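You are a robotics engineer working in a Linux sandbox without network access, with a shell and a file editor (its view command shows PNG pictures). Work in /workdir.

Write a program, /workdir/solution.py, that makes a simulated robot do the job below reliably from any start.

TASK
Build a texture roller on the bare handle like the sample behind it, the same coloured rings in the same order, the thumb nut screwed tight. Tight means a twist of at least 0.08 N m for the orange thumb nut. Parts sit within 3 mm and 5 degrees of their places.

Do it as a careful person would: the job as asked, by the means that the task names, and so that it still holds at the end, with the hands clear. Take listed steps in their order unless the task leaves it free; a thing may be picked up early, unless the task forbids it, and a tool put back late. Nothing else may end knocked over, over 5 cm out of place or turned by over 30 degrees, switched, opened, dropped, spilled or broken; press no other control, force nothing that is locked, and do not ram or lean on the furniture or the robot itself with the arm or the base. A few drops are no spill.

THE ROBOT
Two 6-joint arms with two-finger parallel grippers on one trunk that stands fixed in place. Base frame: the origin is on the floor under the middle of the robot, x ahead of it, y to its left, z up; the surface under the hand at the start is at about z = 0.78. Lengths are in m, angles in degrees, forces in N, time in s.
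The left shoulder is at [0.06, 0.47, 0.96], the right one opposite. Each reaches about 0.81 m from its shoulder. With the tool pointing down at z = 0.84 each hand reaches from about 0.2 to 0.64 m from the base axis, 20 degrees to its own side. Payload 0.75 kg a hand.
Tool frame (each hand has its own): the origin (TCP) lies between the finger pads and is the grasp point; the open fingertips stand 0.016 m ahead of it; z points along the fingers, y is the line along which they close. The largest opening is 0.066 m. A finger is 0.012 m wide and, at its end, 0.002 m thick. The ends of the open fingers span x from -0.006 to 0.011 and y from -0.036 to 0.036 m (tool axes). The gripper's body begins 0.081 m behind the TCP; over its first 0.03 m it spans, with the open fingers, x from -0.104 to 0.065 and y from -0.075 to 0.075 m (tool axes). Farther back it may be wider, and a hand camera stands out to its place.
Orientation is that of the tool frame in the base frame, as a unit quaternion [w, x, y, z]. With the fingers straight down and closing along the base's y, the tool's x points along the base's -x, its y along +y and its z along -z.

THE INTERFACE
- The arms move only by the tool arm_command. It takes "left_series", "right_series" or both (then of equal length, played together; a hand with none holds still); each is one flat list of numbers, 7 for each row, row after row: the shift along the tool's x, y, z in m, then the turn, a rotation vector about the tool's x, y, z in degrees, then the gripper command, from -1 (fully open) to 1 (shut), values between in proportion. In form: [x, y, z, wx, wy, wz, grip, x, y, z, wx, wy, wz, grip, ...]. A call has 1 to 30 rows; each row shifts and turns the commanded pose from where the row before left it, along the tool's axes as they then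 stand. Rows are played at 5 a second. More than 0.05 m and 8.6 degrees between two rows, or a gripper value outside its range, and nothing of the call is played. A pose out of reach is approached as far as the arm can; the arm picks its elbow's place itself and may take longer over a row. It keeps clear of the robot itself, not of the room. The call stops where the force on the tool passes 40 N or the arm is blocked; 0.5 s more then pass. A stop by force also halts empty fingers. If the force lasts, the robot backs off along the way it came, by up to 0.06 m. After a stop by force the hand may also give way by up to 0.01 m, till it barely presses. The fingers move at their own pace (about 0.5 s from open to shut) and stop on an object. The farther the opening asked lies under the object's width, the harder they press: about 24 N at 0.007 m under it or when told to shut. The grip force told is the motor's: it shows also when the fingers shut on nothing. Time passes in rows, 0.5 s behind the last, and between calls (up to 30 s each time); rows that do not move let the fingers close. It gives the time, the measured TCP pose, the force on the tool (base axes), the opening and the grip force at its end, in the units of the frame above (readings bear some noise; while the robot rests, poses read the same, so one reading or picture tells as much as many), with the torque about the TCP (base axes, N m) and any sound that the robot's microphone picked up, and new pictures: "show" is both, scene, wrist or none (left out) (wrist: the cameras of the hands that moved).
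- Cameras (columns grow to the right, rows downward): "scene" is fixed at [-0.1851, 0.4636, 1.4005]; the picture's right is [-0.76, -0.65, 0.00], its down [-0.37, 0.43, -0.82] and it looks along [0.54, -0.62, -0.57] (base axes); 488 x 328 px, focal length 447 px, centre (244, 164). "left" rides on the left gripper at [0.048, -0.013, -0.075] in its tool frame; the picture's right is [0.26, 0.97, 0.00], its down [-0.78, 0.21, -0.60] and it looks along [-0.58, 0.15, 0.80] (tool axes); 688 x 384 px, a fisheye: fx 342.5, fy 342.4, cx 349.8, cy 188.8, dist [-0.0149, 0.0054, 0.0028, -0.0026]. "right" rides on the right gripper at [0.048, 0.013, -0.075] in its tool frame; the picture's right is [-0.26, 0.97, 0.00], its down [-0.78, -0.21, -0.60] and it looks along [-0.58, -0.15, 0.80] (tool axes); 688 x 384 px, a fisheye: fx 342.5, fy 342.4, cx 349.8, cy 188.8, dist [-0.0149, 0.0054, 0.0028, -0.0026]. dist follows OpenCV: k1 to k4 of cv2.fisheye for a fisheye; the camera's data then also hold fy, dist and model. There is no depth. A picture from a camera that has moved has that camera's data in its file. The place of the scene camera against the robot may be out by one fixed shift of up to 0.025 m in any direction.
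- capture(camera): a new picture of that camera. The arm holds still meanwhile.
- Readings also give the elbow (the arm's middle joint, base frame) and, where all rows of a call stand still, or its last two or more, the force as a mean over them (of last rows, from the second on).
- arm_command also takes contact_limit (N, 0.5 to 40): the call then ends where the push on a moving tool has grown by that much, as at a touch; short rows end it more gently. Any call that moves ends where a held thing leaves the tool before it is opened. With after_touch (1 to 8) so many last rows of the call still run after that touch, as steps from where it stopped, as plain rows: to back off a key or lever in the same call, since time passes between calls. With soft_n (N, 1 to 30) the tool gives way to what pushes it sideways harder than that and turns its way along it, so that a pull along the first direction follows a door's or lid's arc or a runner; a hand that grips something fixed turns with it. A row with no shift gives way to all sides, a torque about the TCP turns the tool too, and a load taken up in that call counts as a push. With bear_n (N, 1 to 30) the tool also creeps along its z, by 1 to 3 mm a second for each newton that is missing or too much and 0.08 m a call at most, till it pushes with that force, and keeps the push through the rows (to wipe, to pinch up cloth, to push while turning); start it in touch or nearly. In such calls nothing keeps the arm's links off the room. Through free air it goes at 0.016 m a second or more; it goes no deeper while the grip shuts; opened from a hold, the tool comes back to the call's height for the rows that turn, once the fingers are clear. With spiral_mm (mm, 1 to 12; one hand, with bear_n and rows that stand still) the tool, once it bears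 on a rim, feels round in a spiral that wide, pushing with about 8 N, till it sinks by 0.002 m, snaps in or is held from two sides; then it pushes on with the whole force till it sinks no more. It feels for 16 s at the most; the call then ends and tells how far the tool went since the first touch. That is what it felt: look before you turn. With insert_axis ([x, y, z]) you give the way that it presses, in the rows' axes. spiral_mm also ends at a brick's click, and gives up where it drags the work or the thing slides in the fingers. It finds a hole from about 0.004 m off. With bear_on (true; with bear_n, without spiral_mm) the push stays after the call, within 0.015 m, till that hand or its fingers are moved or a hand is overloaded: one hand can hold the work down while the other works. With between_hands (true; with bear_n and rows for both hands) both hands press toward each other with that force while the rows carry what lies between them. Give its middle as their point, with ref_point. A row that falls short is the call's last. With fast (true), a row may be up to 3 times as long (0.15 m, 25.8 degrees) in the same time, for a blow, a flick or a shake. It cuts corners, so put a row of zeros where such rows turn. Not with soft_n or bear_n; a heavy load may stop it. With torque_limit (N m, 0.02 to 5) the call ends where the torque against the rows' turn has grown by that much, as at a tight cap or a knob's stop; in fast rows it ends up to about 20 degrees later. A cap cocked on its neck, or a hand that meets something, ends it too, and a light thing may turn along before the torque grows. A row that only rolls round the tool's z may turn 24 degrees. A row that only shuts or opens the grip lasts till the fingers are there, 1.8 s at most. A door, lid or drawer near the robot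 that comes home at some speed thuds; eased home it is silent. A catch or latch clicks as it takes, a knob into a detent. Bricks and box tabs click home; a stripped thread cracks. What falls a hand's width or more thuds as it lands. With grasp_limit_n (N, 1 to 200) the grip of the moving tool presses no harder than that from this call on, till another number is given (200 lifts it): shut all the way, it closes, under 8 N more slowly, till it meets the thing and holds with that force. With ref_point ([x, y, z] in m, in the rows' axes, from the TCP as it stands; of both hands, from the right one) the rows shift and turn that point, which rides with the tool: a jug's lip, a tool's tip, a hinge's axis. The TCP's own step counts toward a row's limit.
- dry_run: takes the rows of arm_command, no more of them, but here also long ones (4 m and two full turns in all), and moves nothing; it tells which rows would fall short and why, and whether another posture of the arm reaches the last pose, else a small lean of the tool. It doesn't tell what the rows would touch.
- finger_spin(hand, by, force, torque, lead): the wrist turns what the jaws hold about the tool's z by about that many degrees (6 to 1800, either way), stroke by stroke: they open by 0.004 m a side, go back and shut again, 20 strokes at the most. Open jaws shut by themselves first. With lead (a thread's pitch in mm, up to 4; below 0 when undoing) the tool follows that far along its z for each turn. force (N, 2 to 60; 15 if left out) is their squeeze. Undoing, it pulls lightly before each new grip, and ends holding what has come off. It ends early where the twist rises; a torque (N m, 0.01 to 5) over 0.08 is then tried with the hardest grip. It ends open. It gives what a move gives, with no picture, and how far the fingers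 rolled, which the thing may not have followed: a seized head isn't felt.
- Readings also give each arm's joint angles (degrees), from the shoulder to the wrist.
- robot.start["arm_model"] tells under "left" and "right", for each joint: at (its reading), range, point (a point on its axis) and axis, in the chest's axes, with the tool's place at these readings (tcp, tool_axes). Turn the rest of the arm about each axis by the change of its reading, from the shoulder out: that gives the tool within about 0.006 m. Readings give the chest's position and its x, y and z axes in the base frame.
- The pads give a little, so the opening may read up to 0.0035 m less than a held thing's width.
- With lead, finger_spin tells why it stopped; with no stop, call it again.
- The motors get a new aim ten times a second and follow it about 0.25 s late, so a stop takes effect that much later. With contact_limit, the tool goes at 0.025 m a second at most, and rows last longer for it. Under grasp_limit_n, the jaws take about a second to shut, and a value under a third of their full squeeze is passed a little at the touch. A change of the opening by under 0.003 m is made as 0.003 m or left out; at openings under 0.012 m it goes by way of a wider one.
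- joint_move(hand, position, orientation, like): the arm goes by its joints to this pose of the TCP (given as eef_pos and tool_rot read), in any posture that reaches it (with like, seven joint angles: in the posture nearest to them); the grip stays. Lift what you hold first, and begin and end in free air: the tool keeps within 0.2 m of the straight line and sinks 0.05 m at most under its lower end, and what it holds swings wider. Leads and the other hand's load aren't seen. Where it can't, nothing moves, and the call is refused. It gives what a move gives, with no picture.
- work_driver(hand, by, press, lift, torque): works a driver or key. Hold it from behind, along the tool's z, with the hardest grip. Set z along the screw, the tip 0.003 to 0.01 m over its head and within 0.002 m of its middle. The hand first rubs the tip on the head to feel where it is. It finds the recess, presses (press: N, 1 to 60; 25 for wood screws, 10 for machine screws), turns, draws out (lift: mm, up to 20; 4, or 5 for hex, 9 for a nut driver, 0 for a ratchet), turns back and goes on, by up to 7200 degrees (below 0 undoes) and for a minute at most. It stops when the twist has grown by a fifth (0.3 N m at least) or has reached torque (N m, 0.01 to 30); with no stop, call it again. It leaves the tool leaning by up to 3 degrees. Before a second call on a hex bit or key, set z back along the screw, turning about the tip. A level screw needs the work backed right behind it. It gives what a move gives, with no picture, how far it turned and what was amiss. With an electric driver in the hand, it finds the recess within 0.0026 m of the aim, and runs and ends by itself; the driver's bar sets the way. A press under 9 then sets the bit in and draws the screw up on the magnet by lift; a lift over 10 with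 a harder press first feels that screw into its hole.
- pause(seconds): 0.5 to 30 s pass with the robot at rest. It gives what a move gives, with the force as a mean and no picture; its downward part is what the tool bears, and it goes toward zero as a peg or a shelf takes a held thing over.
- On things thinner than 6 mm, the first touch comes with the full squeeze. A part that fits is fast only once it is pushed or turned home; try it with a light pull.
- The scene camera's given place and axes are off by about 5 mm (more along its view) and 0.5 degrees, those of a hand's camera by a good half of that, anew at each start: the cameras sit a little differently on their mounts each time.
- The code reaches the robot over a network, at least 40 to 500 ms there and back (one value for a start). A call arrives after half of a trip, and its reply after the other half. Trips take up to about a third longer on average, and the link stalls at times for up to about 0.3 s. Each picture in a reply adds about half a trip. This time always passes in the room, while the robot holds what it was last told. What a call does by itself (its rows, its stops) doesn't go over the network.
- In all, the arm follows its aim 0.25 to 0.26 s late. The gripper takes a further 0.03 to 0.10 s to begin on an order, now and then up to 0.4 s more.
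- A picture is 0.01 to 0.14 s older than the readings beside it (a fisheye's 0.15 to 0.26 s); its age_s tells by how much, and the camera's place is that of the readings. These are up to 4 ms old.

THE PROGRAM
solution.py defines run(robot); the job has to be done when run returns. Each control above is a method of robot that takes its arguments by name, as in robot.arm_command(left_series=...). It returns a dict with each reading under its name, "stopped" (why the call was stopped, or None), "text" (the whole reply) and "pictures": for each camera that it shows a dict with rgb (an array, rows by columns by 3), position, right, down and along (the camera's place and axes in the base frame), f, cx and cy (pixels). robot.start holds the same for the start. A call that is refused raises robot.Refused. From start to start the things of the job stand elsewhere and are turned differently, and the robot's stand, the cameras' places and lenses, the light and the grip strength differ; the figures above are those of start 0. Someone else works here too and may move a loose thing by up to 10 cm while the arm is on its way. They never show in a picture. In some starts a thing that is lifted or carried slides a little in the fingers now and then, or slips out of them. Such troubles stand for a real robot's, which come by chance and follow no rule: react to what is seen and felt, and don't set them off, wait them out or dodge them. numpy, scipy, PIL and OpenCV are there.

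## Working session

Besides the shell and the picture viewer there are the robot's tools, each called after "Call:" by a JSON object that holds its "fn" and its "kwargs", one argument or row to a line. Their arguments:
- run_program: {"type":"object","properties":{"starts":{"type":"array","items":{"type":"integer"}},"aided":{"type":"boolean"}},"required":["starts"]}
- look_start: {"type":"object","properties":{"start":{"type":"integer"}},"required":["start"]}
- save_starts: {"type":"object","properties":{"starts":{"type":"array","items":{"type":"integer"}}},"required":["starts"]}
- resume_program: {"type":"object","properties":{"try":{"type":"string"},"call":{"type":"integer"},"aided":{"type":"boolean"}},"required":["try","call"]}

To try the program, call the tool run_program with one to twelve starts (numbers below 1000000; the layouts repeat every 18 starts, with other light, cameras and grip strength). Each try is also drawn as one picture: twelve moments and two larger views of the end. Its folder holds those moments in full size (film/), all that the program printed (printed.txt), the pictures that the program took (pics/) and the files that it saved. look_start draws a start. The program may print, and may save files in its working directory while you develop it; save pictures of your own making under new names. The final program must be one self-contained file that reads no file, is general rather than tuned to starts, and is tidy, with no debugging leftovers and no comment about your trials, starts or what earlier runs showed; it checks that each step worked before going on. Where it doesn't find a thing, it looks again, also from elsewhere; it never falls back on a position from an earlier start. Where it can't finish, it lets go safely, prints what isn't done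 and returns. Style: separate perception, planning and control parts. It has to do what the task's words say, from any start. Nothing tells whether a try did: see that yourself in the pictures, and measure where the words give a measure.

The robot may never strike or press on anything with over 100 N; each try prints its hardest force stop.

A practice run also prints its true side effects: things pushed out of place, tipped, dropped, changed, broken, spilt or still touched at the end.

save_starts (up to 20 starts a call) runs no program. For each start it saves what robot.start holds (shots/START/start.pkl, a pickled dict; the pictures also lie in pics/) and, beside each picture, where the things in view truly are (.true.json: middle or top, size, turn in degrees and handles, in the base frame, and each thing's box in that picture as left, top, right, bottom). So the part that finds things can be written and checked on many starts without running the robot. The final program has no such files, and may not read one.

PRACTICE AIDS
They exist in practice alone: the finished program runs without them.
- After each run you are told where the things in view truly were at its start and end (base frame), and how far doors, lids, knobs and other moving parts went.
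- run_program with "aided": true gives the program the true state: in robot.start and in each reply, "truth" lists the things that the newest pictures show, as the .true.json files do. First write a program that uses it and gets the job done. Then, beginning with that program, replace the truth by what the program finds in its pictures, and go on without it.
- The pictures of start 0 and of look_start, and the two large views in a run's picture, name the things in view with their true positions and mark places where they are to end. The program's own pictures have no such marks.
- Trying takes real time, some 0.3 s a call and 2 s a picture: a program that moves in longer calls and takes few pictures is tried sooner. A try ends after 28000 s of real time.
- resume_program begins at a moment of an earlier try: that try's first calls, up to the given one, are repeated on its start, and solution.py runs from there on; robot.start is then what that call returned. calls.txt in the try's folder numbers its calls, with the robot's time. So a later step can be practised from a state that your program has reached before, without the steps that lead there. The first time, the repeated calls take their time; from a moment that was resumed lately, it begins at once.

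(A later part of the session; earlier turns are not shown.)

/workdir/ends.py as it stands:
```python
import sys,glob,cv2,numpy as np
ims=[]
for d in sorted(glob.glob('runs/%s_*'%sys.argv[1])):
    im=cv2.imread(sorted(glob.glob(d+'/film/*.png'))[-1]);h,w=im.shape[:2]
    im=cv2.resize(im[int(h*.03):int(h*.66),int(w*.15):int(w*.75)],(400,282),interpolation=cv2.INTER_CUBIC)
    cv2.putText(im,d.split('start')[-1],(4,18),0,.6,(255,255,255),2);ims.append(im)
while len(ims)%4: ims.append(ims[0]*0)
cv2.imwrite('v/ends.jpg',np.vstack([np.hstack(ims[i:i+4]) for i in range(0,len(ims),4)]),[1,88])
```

Call:
{"fn": "run_program", "kwargs": {
  "starts": [1412,1413,1414,1415,1416,1417,1418,1419,1420,1421,1422,1423]
}}

```text
start 1412: the program ran to its end; ended at 857 s after 492 calls; force stops 0; side effects: none; picture: runs/055_start1412/film.png
truly, at the start (base frame, m): square core middle [0.267, 0.035, 0.822], turned -105.0 degrees; blue texture ring middle [0.368, 0.303, 0.795], turned -90.0 degrees; yellow texture ring middle [0.446, 0.223, 0.795], turned -90.0 degrees; red texture ring middle [0.29, 0.303, 0.795], turned -90.0 degrees; green texture ring middle [0.29, 0.223, 0.795], turned -90.0 degrees; black texture ring middle [0.446, 0.303, 0.795], turned -90.0 degrees; white end disc middle [0.418, -0.157, 0.799], turned -90.0 degrees; steel washer middle [0.323, -0.093, 0.798], turned -90.0 degrees; orange thumb nut middle [0.341, -0.175, 0.796], turned 47.0 degrees; purple texture ring middle [0.368, 0.223, 0.795], turned -90.0 degrees; sample roller middle [0.446, 0.051, 0.842], turned -90.0 degrees; bare roller handle middle [0.318, 0.047, 0.84], turned -90.0 degrees; roller board middle [0.368, 0.075, 0.79], turned -90.0 degrees; black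 marker middle [0.553, -0.198, 0.788], turned -137.0 degrees; ochre paint tube cap middle [0.613, -0.14, 0.799], turned 118.0 degrees; black ink pad lid middle [0.593, -0.024, 0.794], turned -138.0 degrees
truly, at the end (base frame, m): blue texture ring middle [0.317, 0.116, 0.818], turned -151.0 degrees; yellow texture ring middle [0.318, 0.116, 0.83], turned -151.0 degrees; red texture ring middle [0.318, 0.116, 0.842], turned -151.0 degrees; green texture ring middle [0.318, 0.116, 0.854], turned -151.0 degrees; black texture ring middle [0.318, 0.116, 0.866], turned -151.0 degrees; white end disc middle [0.318, 0.115, 0.875], turned 105.0 degrees; orange thumb nut middle [0.318, 0.116, 0.888], turned 135.0 degrees; purple texture ring middle [0.368, 0.223, 0.795], turned -90.0 degrees; sample roller middle [0.446, 0.051, 0.842], turned -90.0 degrees; black marker middle [0.553, -0.198, 0.788], turned -137.0 degrees; roller board middle [0.368, 0.075, 0.79], turned -90.0 degrees; bare roller handle middle [0.318, 0.048, 0.84], turned -90.0 degrees; sponge middle [0.64, 0.285, 0.796]
The roller is built (blue, yellow, red, green, black); the nut took a twist of 0.34 N m.

start 1413: the program ran to its end; ended at 696 s after 463 calls; force stops 0; side effects: none; picture: runs/055_start1413/film.png
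truly, at the start (base frame, m): square core middle [0.288, -0.23, 0.822], turned 126.0 degrees; blue texture ring middle [0.368, 0.253, 0.795], turned -90.0 degrees; yellow texture ring middle [0.446, 0.173, 0.795], turned -90.0 degrees; red texture ring middle [0.29, 0.253, 0.795], turned -90.0 degrees; green texture ring middle [0.29, 0.173, 0.795], turned -90.0 degrees; black texture ring middle [0.446, 0.253, 0.795], turned -90.0 degrees; white end disc middle [0.418, -0.207, 0.799], turned -90.0 degrees; steel washer middle [0.323, -0.143, 0.798], turned -90.0 degrees; orange thumb nut middle [0.421, -0.305, 0.787], turned 102.0 degrees; bare roller handle middle [0.318, -0.003, 0.84], turned -90.0 degrees; sample roller middle [0.446, 0.001, 0.842], turned -90.0 degrees; black marker middle [0.553, -0.248, 0.788], turned -137.0 degrees; roller board middle [0.368, 0.025, 0.79], turned -90.0 degrees; purple texture ring middle [0.368, 0.173, 0.795], turned -90.0 degrees; ochre paint tube cap middle [0.613, -0.19, 0.799], turned 118.0 degrees; white paper scrap middle [0.604, -0.146, 0.78], its own corners [[0.57, -0.141, 0.78], [0.578, -0.206, 0.78], [0.633, -0.13, 0.78], [0.633, -0.103, 0.78]], 100% lying open
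truly, at the end (base frame, m): square core middle [0.317, 0.064, 0.84], turned -63.0 degrees; blue texture ring middle [0.317, 0.064, 0.818], turned -154.0 degrees; yellow texture ring middle [0.317, 0.064, 0.83], turned -154.0 degrees; red texture ring middle [0.317, 0.064, 0.842], turned -64.0 degrees; green texture ring middle [0.317, 0.064, 0.854], turned -154.0 degrees; black texture ring middle [0.317, 0.064, 0.866], turned -154.0 degrees; white end disc middle [0.318, 0.064, 0.875], turned -73.0 degrees; orange thumb nut middle [0.318, 0.064, 0.888], turned -61.0 degrees; purple texture ring middle [0.368, 0.172, 0.795], turned -90.0 degrees; black marker middle [0.553, -0.248, 0.788], turned -137.0 degrees; sample roller middle [0.445, 0.0, 0.842], turned -90.0 degrees; ochre paint tube cap middle [0.613, -0.19, 0.799], turned 118.0 degrees; roller board middle [0.367, 0.024, 0.79], turned -90.0 degrees; bare roller handle middle [0.317, -0.003, 0.84], turned -91.0 degrees; sponge middle [0.64, 0.235, 0.796]
The roller is built (blue, yellow, red, green, black); the nut took a twist of 0.33 N m.

start 1414: the program ran to its end; ended at 671 s after 419 calls; force stops 0; side effects: none; picture: runs/055_start1414/film.png
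truly, at the start (base frame, m): square core middle [0.386, -0.005, 0.822], turned -65.0 degrees; blue texture ring middle [0.368, 0.203, 0.795], turned -90.0 degrees; yellow texture ring middle [0.446, 0.123, 0.795], turned -90.0 degrees; red texture ring middle [0.29, 0.203, 0.795], turned -90.0 degrees; green texture ring middle [0.29, 0.123, 0.795], turned -90.0 degrees; black texture ring middle [0.446, 0.203, 0.795], turned -90.0 degrees; white end disc middle [0.418, -0.257, 0.799], turned -90.0 degrees; steel washer middle [0.323, -0.193, 0.798], turned -90.0 degrees; orange thumb nut middle [0.341, -0.338, 0.787], turned -159.0 degrees; sample roller middle [0.446, -0.049, 0.842], turned -90.0 degrees; purple texture ring middle [0.368, 0.123, 0.795], turned -90.0 degrees; bare roller handle middle [0.318, -0.053, 0.84], turned -90.0 degrees; roller board middle [0.368, -0.025, 0.79], turned -90.0 degrees; black marker middle [0.553, -0.298, 0.788], turned -137.0 degrees; ochre paint tube cap middle [0.613, -0.24, 0.799], turned 118.0 degrees; white paper scrap middle [0.604, -0.196, 0.78], its own corners [[0.57, -0.191, 0.78], [0.578, -0.256, 0.78], [0.633, -0.18, 0.78], [0.633, -0.153, 0.78]], 100% lying open
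truly, at the end (base frame, m): blue texture ring middle [0.317, 0.015, 0.818], turned 164.0 degrees; yellow texture ring middle [0.317, 0.015, 0.83], turned 164.0 degrees; red texture ring middle [0.317, 0.015, 0.842], turned -106.0 degrees; green texture ring middle [0.317, 0.015, 0.854], turned 164.0 degrees; black texture ring middle [0.317, 0.015, 0.866], turned 165.0 degrees; white end disc middle [0.317, 0.015, 0.875], turned -90.0 degrees; orange thumb nut middle [0.317, 0.015, 0.888], turned -83.0 degrees; purple texture ring middle [0.368, 0.122, 0.795], turned -90.0 degrees; black marker middle [0.553, -0.298, 0.788], turned -137.0 degrees; bare roller handle middle [0.317, -0.053, 0.84], turned -91.0 degrees; ochre paint tube cap middle [0.613, -0.24, 0.799], turned 118.0 degrees; roller board middle [0.367, -0.026, 0.79], turned -90.0 degrees; white paper scrap middle [0.604, -0.196, 0.78], its own corners [[0.57, -0.191, 0.78], [0.578, -0.256, 0.78], [0.633, -0.18, 0.78], [0.633, -0.153, 0.78]], 100% lying open; sample roller middle [0.445, -0.05, 0.842], turned -90.0 degrees
Trying again, as the core is no longer where it was.
The roller is built (blue, yellow, red, green, black); the nut took a twist of 0.29 N m.

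start 1415: the program ran to its end; ended at 878 s after 528 calls; force stops 0; side effects: none; picture: runs/055_start1415/film.png
truly, at the start (base frame, m): square core middle [0.416, -0.095, 0.822], turned -98.0 degrees; blue texture ring middle [0.518, 0.353, 0.795], turned -90.0 degrees; yellow texture ring middle [0.596, 0.273, 0.795], turned -90.0 degrees; red texture ring middle [0.44, 0.353, 0.795], turned -90.0 degrees; green texture ring middle [0.44, 0.273, 0.795], turned -90.0 degrees; black texture ring middle [0.596, 0.353, 0.795], turned -90.0 degrees; white end disc middle [0.568, -0.107, 0.799], turned -90.0 degrees; steel washer middle [0.473, -0.043, 0.798], turned -90.0 degrees; orange thumb nut middle [0.465, -0.235, 0.787], turned -71.0 degrees; bare roller handle middle [0.468, 0.097, 0.84], turned -90.0 degrees; purple texture ring middle [0.518, 0.273, 0.795], turned -90.0 degrees; roller board middle [0.518, 0.125, 0.79], turned -90.0 degrees; sample roller middle [0.596, 0.101, 0.842], turned -90.0 degrees; black marker middle [0.703, -0.148, 0.788], turned -137.0 degrees
truly, at the end (base frame, m): blue texture ring middle [0.466, 0.167, 0.818], turned -124.0 degrees; yellow texture ring middle [0.466, 0.167, 0.83], turned -124.0 degrees; red texture ring middle [0.466, 0.166, 0.842], turned -124.0 degrees; green texture ring middle [0.466, 0.166, 0.854], turned -124.0 degrees; black texture ring middle [0.466, 0.166, 0.866], turned -124.0 degrees; white end disc middle [0.467, 0.167, 0.875], turned -121.0 degrees; orange thumb nut middle [0.467, 0.166, 0.888], turned 78.0 degrees; purple texture ring middle [0.518, 0.274, 0.795], turned -91.0 degrees; bare roller handle middle [0.466, 0.099, 0.84], turned -91.0 degrees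; roller board middle [0.516, 0.126, 0.79], turned -91.0 degrees; sample roller middle [0.594, 0.101, 0.842], turned -90.0 degrees
The roller is built (blue, yellow, red, green, black); the nut took a twist of 0.29 N m.

start 1416: the program ran to its end; ended at 871 s after 528 calls; force stops 0; side effects: none; picture: runs/055_start1416/film.png
truly, at the start (base frame, m): square core middle [0.392, -0.309, 0.793], turned -88.0 degrees; blue texture ring middle [0.468, 0.253, 0.795], turned -90.0 degrees; yellow texture ring middle [0.546, 0.173, 0.795], turned -90.0 degrees; red texture ring middle [0.39, 0.253, 0.795], turned -90.0 degrees; green texture ring middle [0.39, 0.173, 0.795], turned -90.0 degrees; black texture ring middle [0.546, 0.253, 0.795], turned -90.0 degrees; white end disc middle [0.518, -0.207, 0.799], turned -90.0 degrees; steel washer middle [0.423, -0.143, 0.798], turned -90.0 degrees; orange thumb nut middle [0.423, -0.207, 0.796], turned -90.0 degrees; bare roller handle middle [0.418, -0.003, 0.84], turned -90.0 degrees; roller board middle [0.468, 0.025, 0.79], turned -90.0 degrees; purple texture ring middle [0.468, 0.173, 0.795], turned -90.0 degrees; sample roller middle [0.546, 0.001, 0.842], turned -90.0 degrees
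truly, at the end (base frame, m): blue texture ring middle [0.417, 0.065, 0.818], turned 179.0 degrees; yellow texture ring middle [0.417, 0.065, 0.83], turned 179.0 degrees; red texture ring middle [0.417, 0.065, 0.842], turned 179.0 degrees; green texture ring middle [0.417, 0.065, 0.854], turned 179.0 degrees; black texture ring middle [0.417, 0.065, 0.866], turned 179.0 degrees; white end disc middle [0.417, 0.064, 0.875], turned 179.0 degrees; orange thumb nut middle [0.416, 0.064, 0.888], turned 89.0 degrees; purple texture ring middle [0.467, 0.172, 0.795], turned -91.0 degrees
The roller is built (blue, yellow, red, green, black); the nut took a twist of 0.36 N m.

start 1417: the program ran to its end; ended at 901 s after 530 calls; force stops 0; side effects: none; picture: runs/055_start1417/film.png
truly, at the start (base frame, m): square core middle [0.353, -0.067, 0.822], turned 92.0 degrees; blue texture ring middle [0.468, 0.303, 0.795], turned -90.0 degrees; yellow texture ring middle [0.546, 0.223, 0.795], turned -90.0 degrees; red texture ring middle [0.39, 0.303, 0.795], turned -90.0 degrees; green texture ring middle [0.39, 0.223, 0.795], turned -90.0 degrees; black texture ring middle [0.546, 0.303, 0.795], turned -90.0 degrees; white end disc middle [0.518, -0.157, 0.799], turned -90.0 degrees; steel washer middle [0.423, -0.093, 0.798], turned -90.0 degrees; orange thumb nut middle [0.527, -0.227, 0.787], turned 23.0 degrees; bare roller handle middle [0.418, 0.047, 0.84], turned -90.0 degrees; purple texture ring middle [0.468, 0.223, 0.795], turned -90.0 degrees; roller board middle [0.468, 0.075, 0.79], turned -90.0 degrees; sample roller middle [0.546, 0.051, 0.842], turned -90.0 degrees; black marker middle [0.653, -0.198, 0.788], turned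 -137.0 degrees; black ink pad lid middle [0.693, -0.024, 0.794], turned -138.0 degrees; black ink pad middle [0.693, -0.024, 0.787], turned -138.0 degrees
truly, at the end (base frame, m): blue texture ring middle [0.417, 0.115, 0.818], turned -137.0 degrees; yellow texture ring middle [0.417, 0.115, 0.83], turned -137.0 degrees; red texture ring middle [0.417, 0.115, 0.842], turned -137.0 degrees; green texture ring middle [0.417, 0.115, 0.854], turned -137.0 degrees; black texture ring middle [0.417, 0.115, 0.866], turned -137.0 degrees; white end disc middle [0.417, 0.115, 0.875], turned -152.0 degrees; orange thumb nut middle [0.417, 0.115, 0.888], turned -8.0 degrees; purple texture ring middle [0.467, 0.222, 0.795], turned -90.0 degrees; bare roller handle middle [0.417, 0.047, 0.84], turned -91.0 degrees; roller board middle [0.467, 0.074, 0.79], turned -90.0 degrees; sample roller middle [0.545, 0.05, 0.842], turned -90.0 degrees
The roller is built (blue, yellow, red, green, black); the nut took a twist of 0.40 N m.

start 1418: the program ran to its end; ended at 848 s after 530 calls; force stops 0; side effects: none; picture: runs/055_start1418/film.png
truly, at the start (base frame, m): square core middle [0.524, 0.003, 0.822], turned -127.0 degrees; blue texture ring middle [0.518, 0.253, 0.795], turned -90.0 degrees; yellow texture ring middle [0.596, 0.173, 0.795], turned -90.0 degrees; red texture ring middle [0.44, 0.253, 0.795], turned -90.0 degrees; green texture ring middle [0.44, 0.173, 0.795], turned -90.0 degrees; black texture ring middle [0.596, 0.253, 0.795], turned -90.0 degrees; white end disc middle [0.568, -0.207, 0.799], turned -90.0 degrees; steel washer middle [0.473, -0.143, 0.798], turned -90.0 degrees; orange thumb nut middle [0.484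, -0.244, 0.796], turned -126.0 degrees; bare roller handle middle [0.468, -0.003, 0.84], turned -90.0 degrees; roller board middle [0.518, 0.025, 0.79], turned -90.0 degrees; sample roller middle [0.596, 0.001, 0.842], turned -90.0 degrees
truly, at the end (base frame, m): square core middle [0.467, 0.064, 0.84], turned 78.0 degrees; blue texture ring middle [0.467, 0.065, 0.818], turned 78.0 degrees; yellow texture ring middle [0.467, 0.065, 0.83], turned 78.0 degrees; red texture ring middle [0.467, 0.065, 0.842], turned 78.0 degrees; green texture ring middle [0.467, 0.065, 0.854], turned 78.0 degrees; black texture ring middle [0.467, 0.065, 0.866], turned 79.0 degrees; white end disc middle [0.467, 0.064, 0.875], turned 92.0 degrees; steel washer middle [0.466, 0.064, 0.879], turned 40.0 degrees; orange thumb nut middle [0.467, 0.064, 0.888], turned 146.0 degrees; purple texture ring middle [0.517, 0.172, 0.795], turned -90.0 degrees
The roller is built (blue, yellow, red, green, black); the nut took a twist of 0.41 N m.

start 1419: the program ran to its end; ended at 789 s after 556 calls; force stops 0; side effects: none; picture: runs/055_start1419/film.png
truly, at the start (base frame, m): square core middle [0.552, -0.083, 0.822], turned 142.0 degrees; blue texture ring middle [0.468, 0.303, 0.795], turned -90.0 degrees; yellow texture ring middle [0.546, 0.223, 0.795], turned -90.0 degrees; red texture ring middle [0.39, 0.303, 0.795], turned -90.0 degrees; green texture ring middle [0.39, 0.223, 0.795], turned -90.0 degrees; black texture ring middle [0.546, 0.303, 0.795], turned -90.0 degrees; white end disc middle [0.518, -0.157, 0.799], turned -90.0 degrees; steel washer middle [0.423, -0.093, 0.798], turned -90.0 degrees; orange thumb nut middle [0.423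, -0.157, 0.796], turned -90.0 degrees; purple texture ring middle [0.468, 0.223, 0.795], turned -90.0 degrees; bare roller handle middle [0.418, 0.047, 0.84], turned -90.0 degrees; sample roller middle [0.546, 0.051, 0.842], turned -90.0 degrees; roller board middle [0.468, 0.075, 0.79], turned -90.0 degrees; sponge middle [0.74, 0.285, 0.796]; black ink pad lid middle [0.693, -0.024, 0.794], turned -138.0 degrees; black ink pad middle [0.693, -0.024, 0.787], turned -138.0 degrees
truly, at the end (base frame, m): blue texture ring middle [0.418, 0.115, 0.818], turned -145.0 degrees; yellow texture ring middle [0.418, 0.115, 0.83], turned -145.0 degrees; red texture ring middle [0.418, 0.115, 0.842], turned -145.0 degrees; green texture ring middle [0.418, 0.115, 0.854], turned -145.0 degrees; black texture ring middle [0.418, 0.115, 0.866], turned -145.0 degrees; white end disc middle [0.418, 0.115, 0.875], turned 179.0 degrees; orange thumb nut middle [0.418, 0.115, 0.888], turned -149.0 degrees; purple texture ring middle [0.468, 0.223, 0.795], turned -90.0 degrees; bare roller handle middle [0.418, 0.048, 0.84], turned -90.0 degrees; roller board middle [0.468, 0.075, 0.79], turned -90.0 degrees; sample roller middle [0.546, 0.051, 0.842], turned -90.0 degrees
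The roller is built (blue, yellow, red, green, black); the nut took a twist of 0.28 N m.

start 1420: the program ran to its end; ended at 716 s after 444 calls; force stops 0; side effects: none; picture: runs/055_start1420/film.png
truly, at the start (base frame, m): square core middle [0.253, -0.143, 0.822], turned 116.0 degrees; blue texture ring middle [0.368, 0.303, 0.795], turned -90.0 degrees; yellow texture ring middle [0.446, 0.223, 0.795], turned -90.0 degrees; red texture ring middle [0.29, 0.303, 0.795], turned -90.0 degrees; green texture ring middle [0.29, 0.223, 0.795], turned -90.0 degrees; black texture ring middle [0.446, 0.303, 0.795], turned -90.0 degrees; white end disc middle [0.418, -0.157, 0.799], turned -90.0 degrees; steel washer middle [0.323, -0.093, 0.798], turned -90.0 degrees; orange thumb nut middle [0.394, -0.221, 0.787], turned -51.0 degrees; sample roller middle [0.446, 0.051, 0.842], turned -90.0 degrees; bare roller handle middle [0.318, 0.047, 0.84], turned -90.0 degrees; roller board middle [0.368, 0.075, 0.79], turned -90.0 degrees; purple texture ring middle [0.368, 0.223, 0.795], turned -90.0 degrees; black marker middle [0.553, -0.198, 0.788], turned -137.0 degrees; ochre paint tube cap middle [0.613, -0.14, 0.799], turned 118.0 degrees; black ink pad lid middle [0.593, -0.024, 0.794], turned -138.0 degrees
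truly, at the end (base frame, m): square core middle [0.318, 0.115, 0.84], turned 117.0 degrees; blue texture ring middle [0.317, 0.116, 0.818], turned -153.0 degrees; yellow texture ring middle [0.318, 0.115, 0.83], turned -153.0 degrees; red texture ring middle [0.318, 0.115, 0.842], turned -152.0 degrees; green texture ring middle [0.318, 0.115, 0.854], turned -152.0 degrees; black texture ring middle [0.318, 0.115, 0.866], turned -152.0 degrees; white end disc middle [0.318, 0.115, 0.875], turned 103.0 degrees; orange thumb nut middle [0.318, 0.115, 0.888], turned 126.0 degrees; purple texture ring middle [0.368, 0.223, 0.795], turned -90.0 degrees; sample roller middle [0.446, 0.051, 0.842], turned -90.0 degrees; black marker middle [0.553, -0.198, 0.788], turned -137.0 degrees; roller board middle [0.368, 0.075, 0.79], turned -90.0 degrees; bare roller handle middle [0.318, 0.048, 0.84], turned -90.0 degrees; sponge middle [0.64, 0.285, 0.796]
The roller is built (blue, yellow, red, green, black); the nut took a twist of 0.25 N m.

start 1421: the program ran to its end; ended at 845 s after 489 calls; force stops 0; side effects: none; picture: runs/055_start1421/film.png
truly, at the start (base frame, m): square core middle [0.487, -0.005, 0.822], turned -91.0 degrees; blue texture ring middle [0.468, 0.203, 0.795], turned -90.0 degrees; yellow texture ring middle [0.546, 0.123, 0.795], turned -90.0 degrees; red texture ring middle [0.39, 0.203, 0.795], turned -90.0 degrees; green texture ring middle [0.39, 0.123, 0.795], turned -90.0 degrees; black texture ring middle [0.546, 0.203, 0.795], turned -90.0 degrees; white end disc middle [0.518, -0.257, 0.799], turned -90.0 degrees; steel washer middle [0.423, -0.193, 0.798], turned -90.0 degrees; orange thumb nut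 middle [0.496, -0.345, 0.787], turned -7.0 degrees; bare roller handle middle [0.418, -0.053, 0.84], turned -90.0 degrees; purple texture ring middle [0.468, 0.123, 0.795], turned -90.0 degrees; roller board middle [0.468, -0.025, 0.79], turned -90.0 degrees; sample roller middle [0.546, -0.049, 0.842], turned -90.0 degrees
truly, at the end (base frame, m): blue texture ring middle [0.416, 0.014, 0.818], turned -153.0 degrees; yellow texture ring middle [0.416, 0.014, 0.83], turned -63.0 degrees; red texture ring middle [0.416, 0.014, 0.842], turned -153.0 degrees; green texture ring middle [0.416, 0.014, 0.854], turned -153.0 degrees; black texture ring middle [0.416, 0.014, 0.866], turned -153.0 degrees; white end disc middle [0.416, 0.014, 0.875], turned -39.0 degrees; orange thumb nut middle [0.416, 0.014, 0.888], turned 67.0 degrees; purple texture ring middle [0.467, 0.121, 0.795], turned -91.0 degrees; bare roller handle middle [0.415, -0.053, 0.84], turned -91.0 degrees; black marker middle [0.653, -0.298, 0.788], turned -137.0 degrees
Trying again, as the yellow is no longer where it was.
The roller is built (blue, yellow, red, green, black); the nut took a twist of 0.34 N m.

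start 1422: the program ran to its end; ended at 658 s after 437 calls; force stops 0; side effects: none; picture: runs/055_start1422/film.png
truly, at the start (base frame, m): square core middle [0.266, -0.146, 0.822], turned -45.0 degrees; blue texture ring middle [0.368, 0.203, 0.795], turned -90.0 degrees; yellow texture ring middle [0.446, 0.123, 0.795], turned -90.0 degrees; red texture ring middle [0.29, 0.203, 0.795], turned -90.0 degrees; green texture ring middle [0.29, 0.123, 0.795], turned -90.0 degrees; black texture ring middle [0.446, 0.203, 0.795], turned -90.0 degrees; white end disc middle [0.418, -0.257, 0.799], turned -90.0 degrees; steel washer middle [0.323, -0.193, 0.798], turned -90.0 degrees; orange thumb nut middle [0.349, -0.396, 0.787], turned -26.0 degrees; sample roller middle [0.446, -0.049, 0.842], turned -90.0 degrees; purple texture ring middle [0.368, 0.123, 0.795], turned -90.0 degrees; bare roller handle middle [0.318, -0.053, 0.84], turned -90.0 degrees; roller board middle [0.368, -0.025, 0.79], turned -90.0 degrees; black marker middle [0.553, -0.298, 0.788], turned -137.0 degrees; sponge middle [0.64, 0.185, 0.796]; black ink pad lid middle [0.593, -0.124, 0.794], turned -138.0 degrees
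truly, at the end (base frame, m): square core middle [0.318, 0.014, 0.84], turned -31.0 degrees; blue texture ring middle [0.318, 0.015, 0.818], turned -121.0 degrees; yellow texture ring middle [0.318, 0.015, 0.83], turned -121.0 degrees; red texture ring middle [0.319, 0.015, 0.842], turned -31.0 degrees; green texture ring middle [0.319, 0.014, 0.854], turned -121.0 degrees; black texture ring middle [0.319, 0.014, 0.866], turned -121.0 degrees; white end disc middle [0.318, 0.014, 0.875], turned -61.0 degrees; orange thumb nut middle [0.318, 0.014, 0.888], turned 18.0 degrees; purple texture ring middle [0.368, 0.122, 0.795], turned -90.0 degrees; black marker middle [0.553, -0.298, 0.788], turned -137.0 degrees; bare roller handle middle [0.317, -0.053, 0.84], turned -91.0 degrees; ochre paint tube cap middle [0.613, -0.24, 0.799], turned 118.0 degrees; roller board middle [0.367, -0.026, 0.79], turned -90.0 degrees; white paper scrap middle [0.604, -0.196, 0.78], its own corners [[0.57, -0.192, 0.78], [0.578, -0.256, 0.78], [0.633, -0.18, 0.78], [0.633, -0.153, 0.78]], 100% lying open; sample roller middle [0.445, -0.05, 0.842], turned -90.0 degrees
The roller is built (blue, yellow, red, green, black); the nut took a twist of 0.37 N m.

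start 1423: the program ran to its end; ended at 771 s after 507 calls; force stops 0; side effects: none; picture: runs/055_start1423/film.png
truly, at the start (base frame, m): square core middle [0.37, -0.285, 0.813], turned -157.0 degrees; blue texture ring middle [0.418, 0.303, 0.795], turned -90.0 degrees; yellow texture ring middle [0.496, 0.223, 0.795], turned -90.0 degrees; red texture ring middle [0.34, 0.303, 0.795], turned -90.0 degrees; green texture ring middle [0.34, 0.223, 0.795], turned -90.0 degrees; black texture ring middle [0.496, 0.303, 0.795], turned -90.0 degrees; white end disc middle [0.468, -0.157, 0.799], turned -90.0 degrees; steel washer middle [0.373, -0.093, 0.798], turned -90.0 degrees; orange thumb nut middle [0.378, -0.191, 0.796], turned 69.0 degrees; bare roller handle middle [0.368, 0.047, 0.84], turned -90.0 degrees; purple texture ring middle [0.418, 0.223, 0.795], turned -90.0 degrees; sample roller middle [0.496, 0.051, 0.842], turned -90.0 degrees; roller board middle [0.418, 0.075, 0.79], turned -90.0 degrees; black marker middle [0.603, -0.198, 0.788], turned -137.0 degrees; black ink pad lid middle [0.643, -0.024, 0.794], turned -138.0 degrees; black ink pad middle [0.643, -0.024, 0.787], turned -138.0 degrees
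truly, at the end (base frame, m): blue texture ring middle [0.367, 0.115, 0.818], turned -137.0 degrees; yellow texture ring middle [0.367, 0.115, 0.83], turned -137.0 degrees; red texture ring middle [0.367, 0.115, 0.842], turned -137.0 degrees; green texture ring middle [0.367, 0.115, 0.854], turned -137.0 degrees; black texture ring middle [0.367, 0.115, 0.866], turned -137.0 degrees; white end disc middle [0.368, 0.116, 0.875], turned -170.0 degrees; orange thumb nut middle [0.368, 0.115, 0.888], turned 157.0 degrees; purple texture ring middle [0.418, 0.223, 0.795], turned -90.0 degrees; sample roller middle [0.495, 0.051, 0.842], turned -90.0 degrees; bare roller handle middle [0.367, 0.048, 0.84], turned -90.0 degrees; roller board middle [0.417, 0.075, 0.79], turned -90.0 degrees; black marker middle [0.603, -0.198, 0.788], turned -137.0 degrees
Trying again, as the blue has moved.
The roller is built (blue, yellow, red, green, black); the nut took a twist of 0.24 N m.
```

```bash
cd /workdir && cmp solution.py cand_v7.py && echo same && ls -d runs/055* | wc -l && python ends.py 055 && ls -la v/ends.jpg
```

```text
same
12
-rw-r--r-- 1 agent agent 311162 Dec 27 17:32 v/ends.jpg
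```

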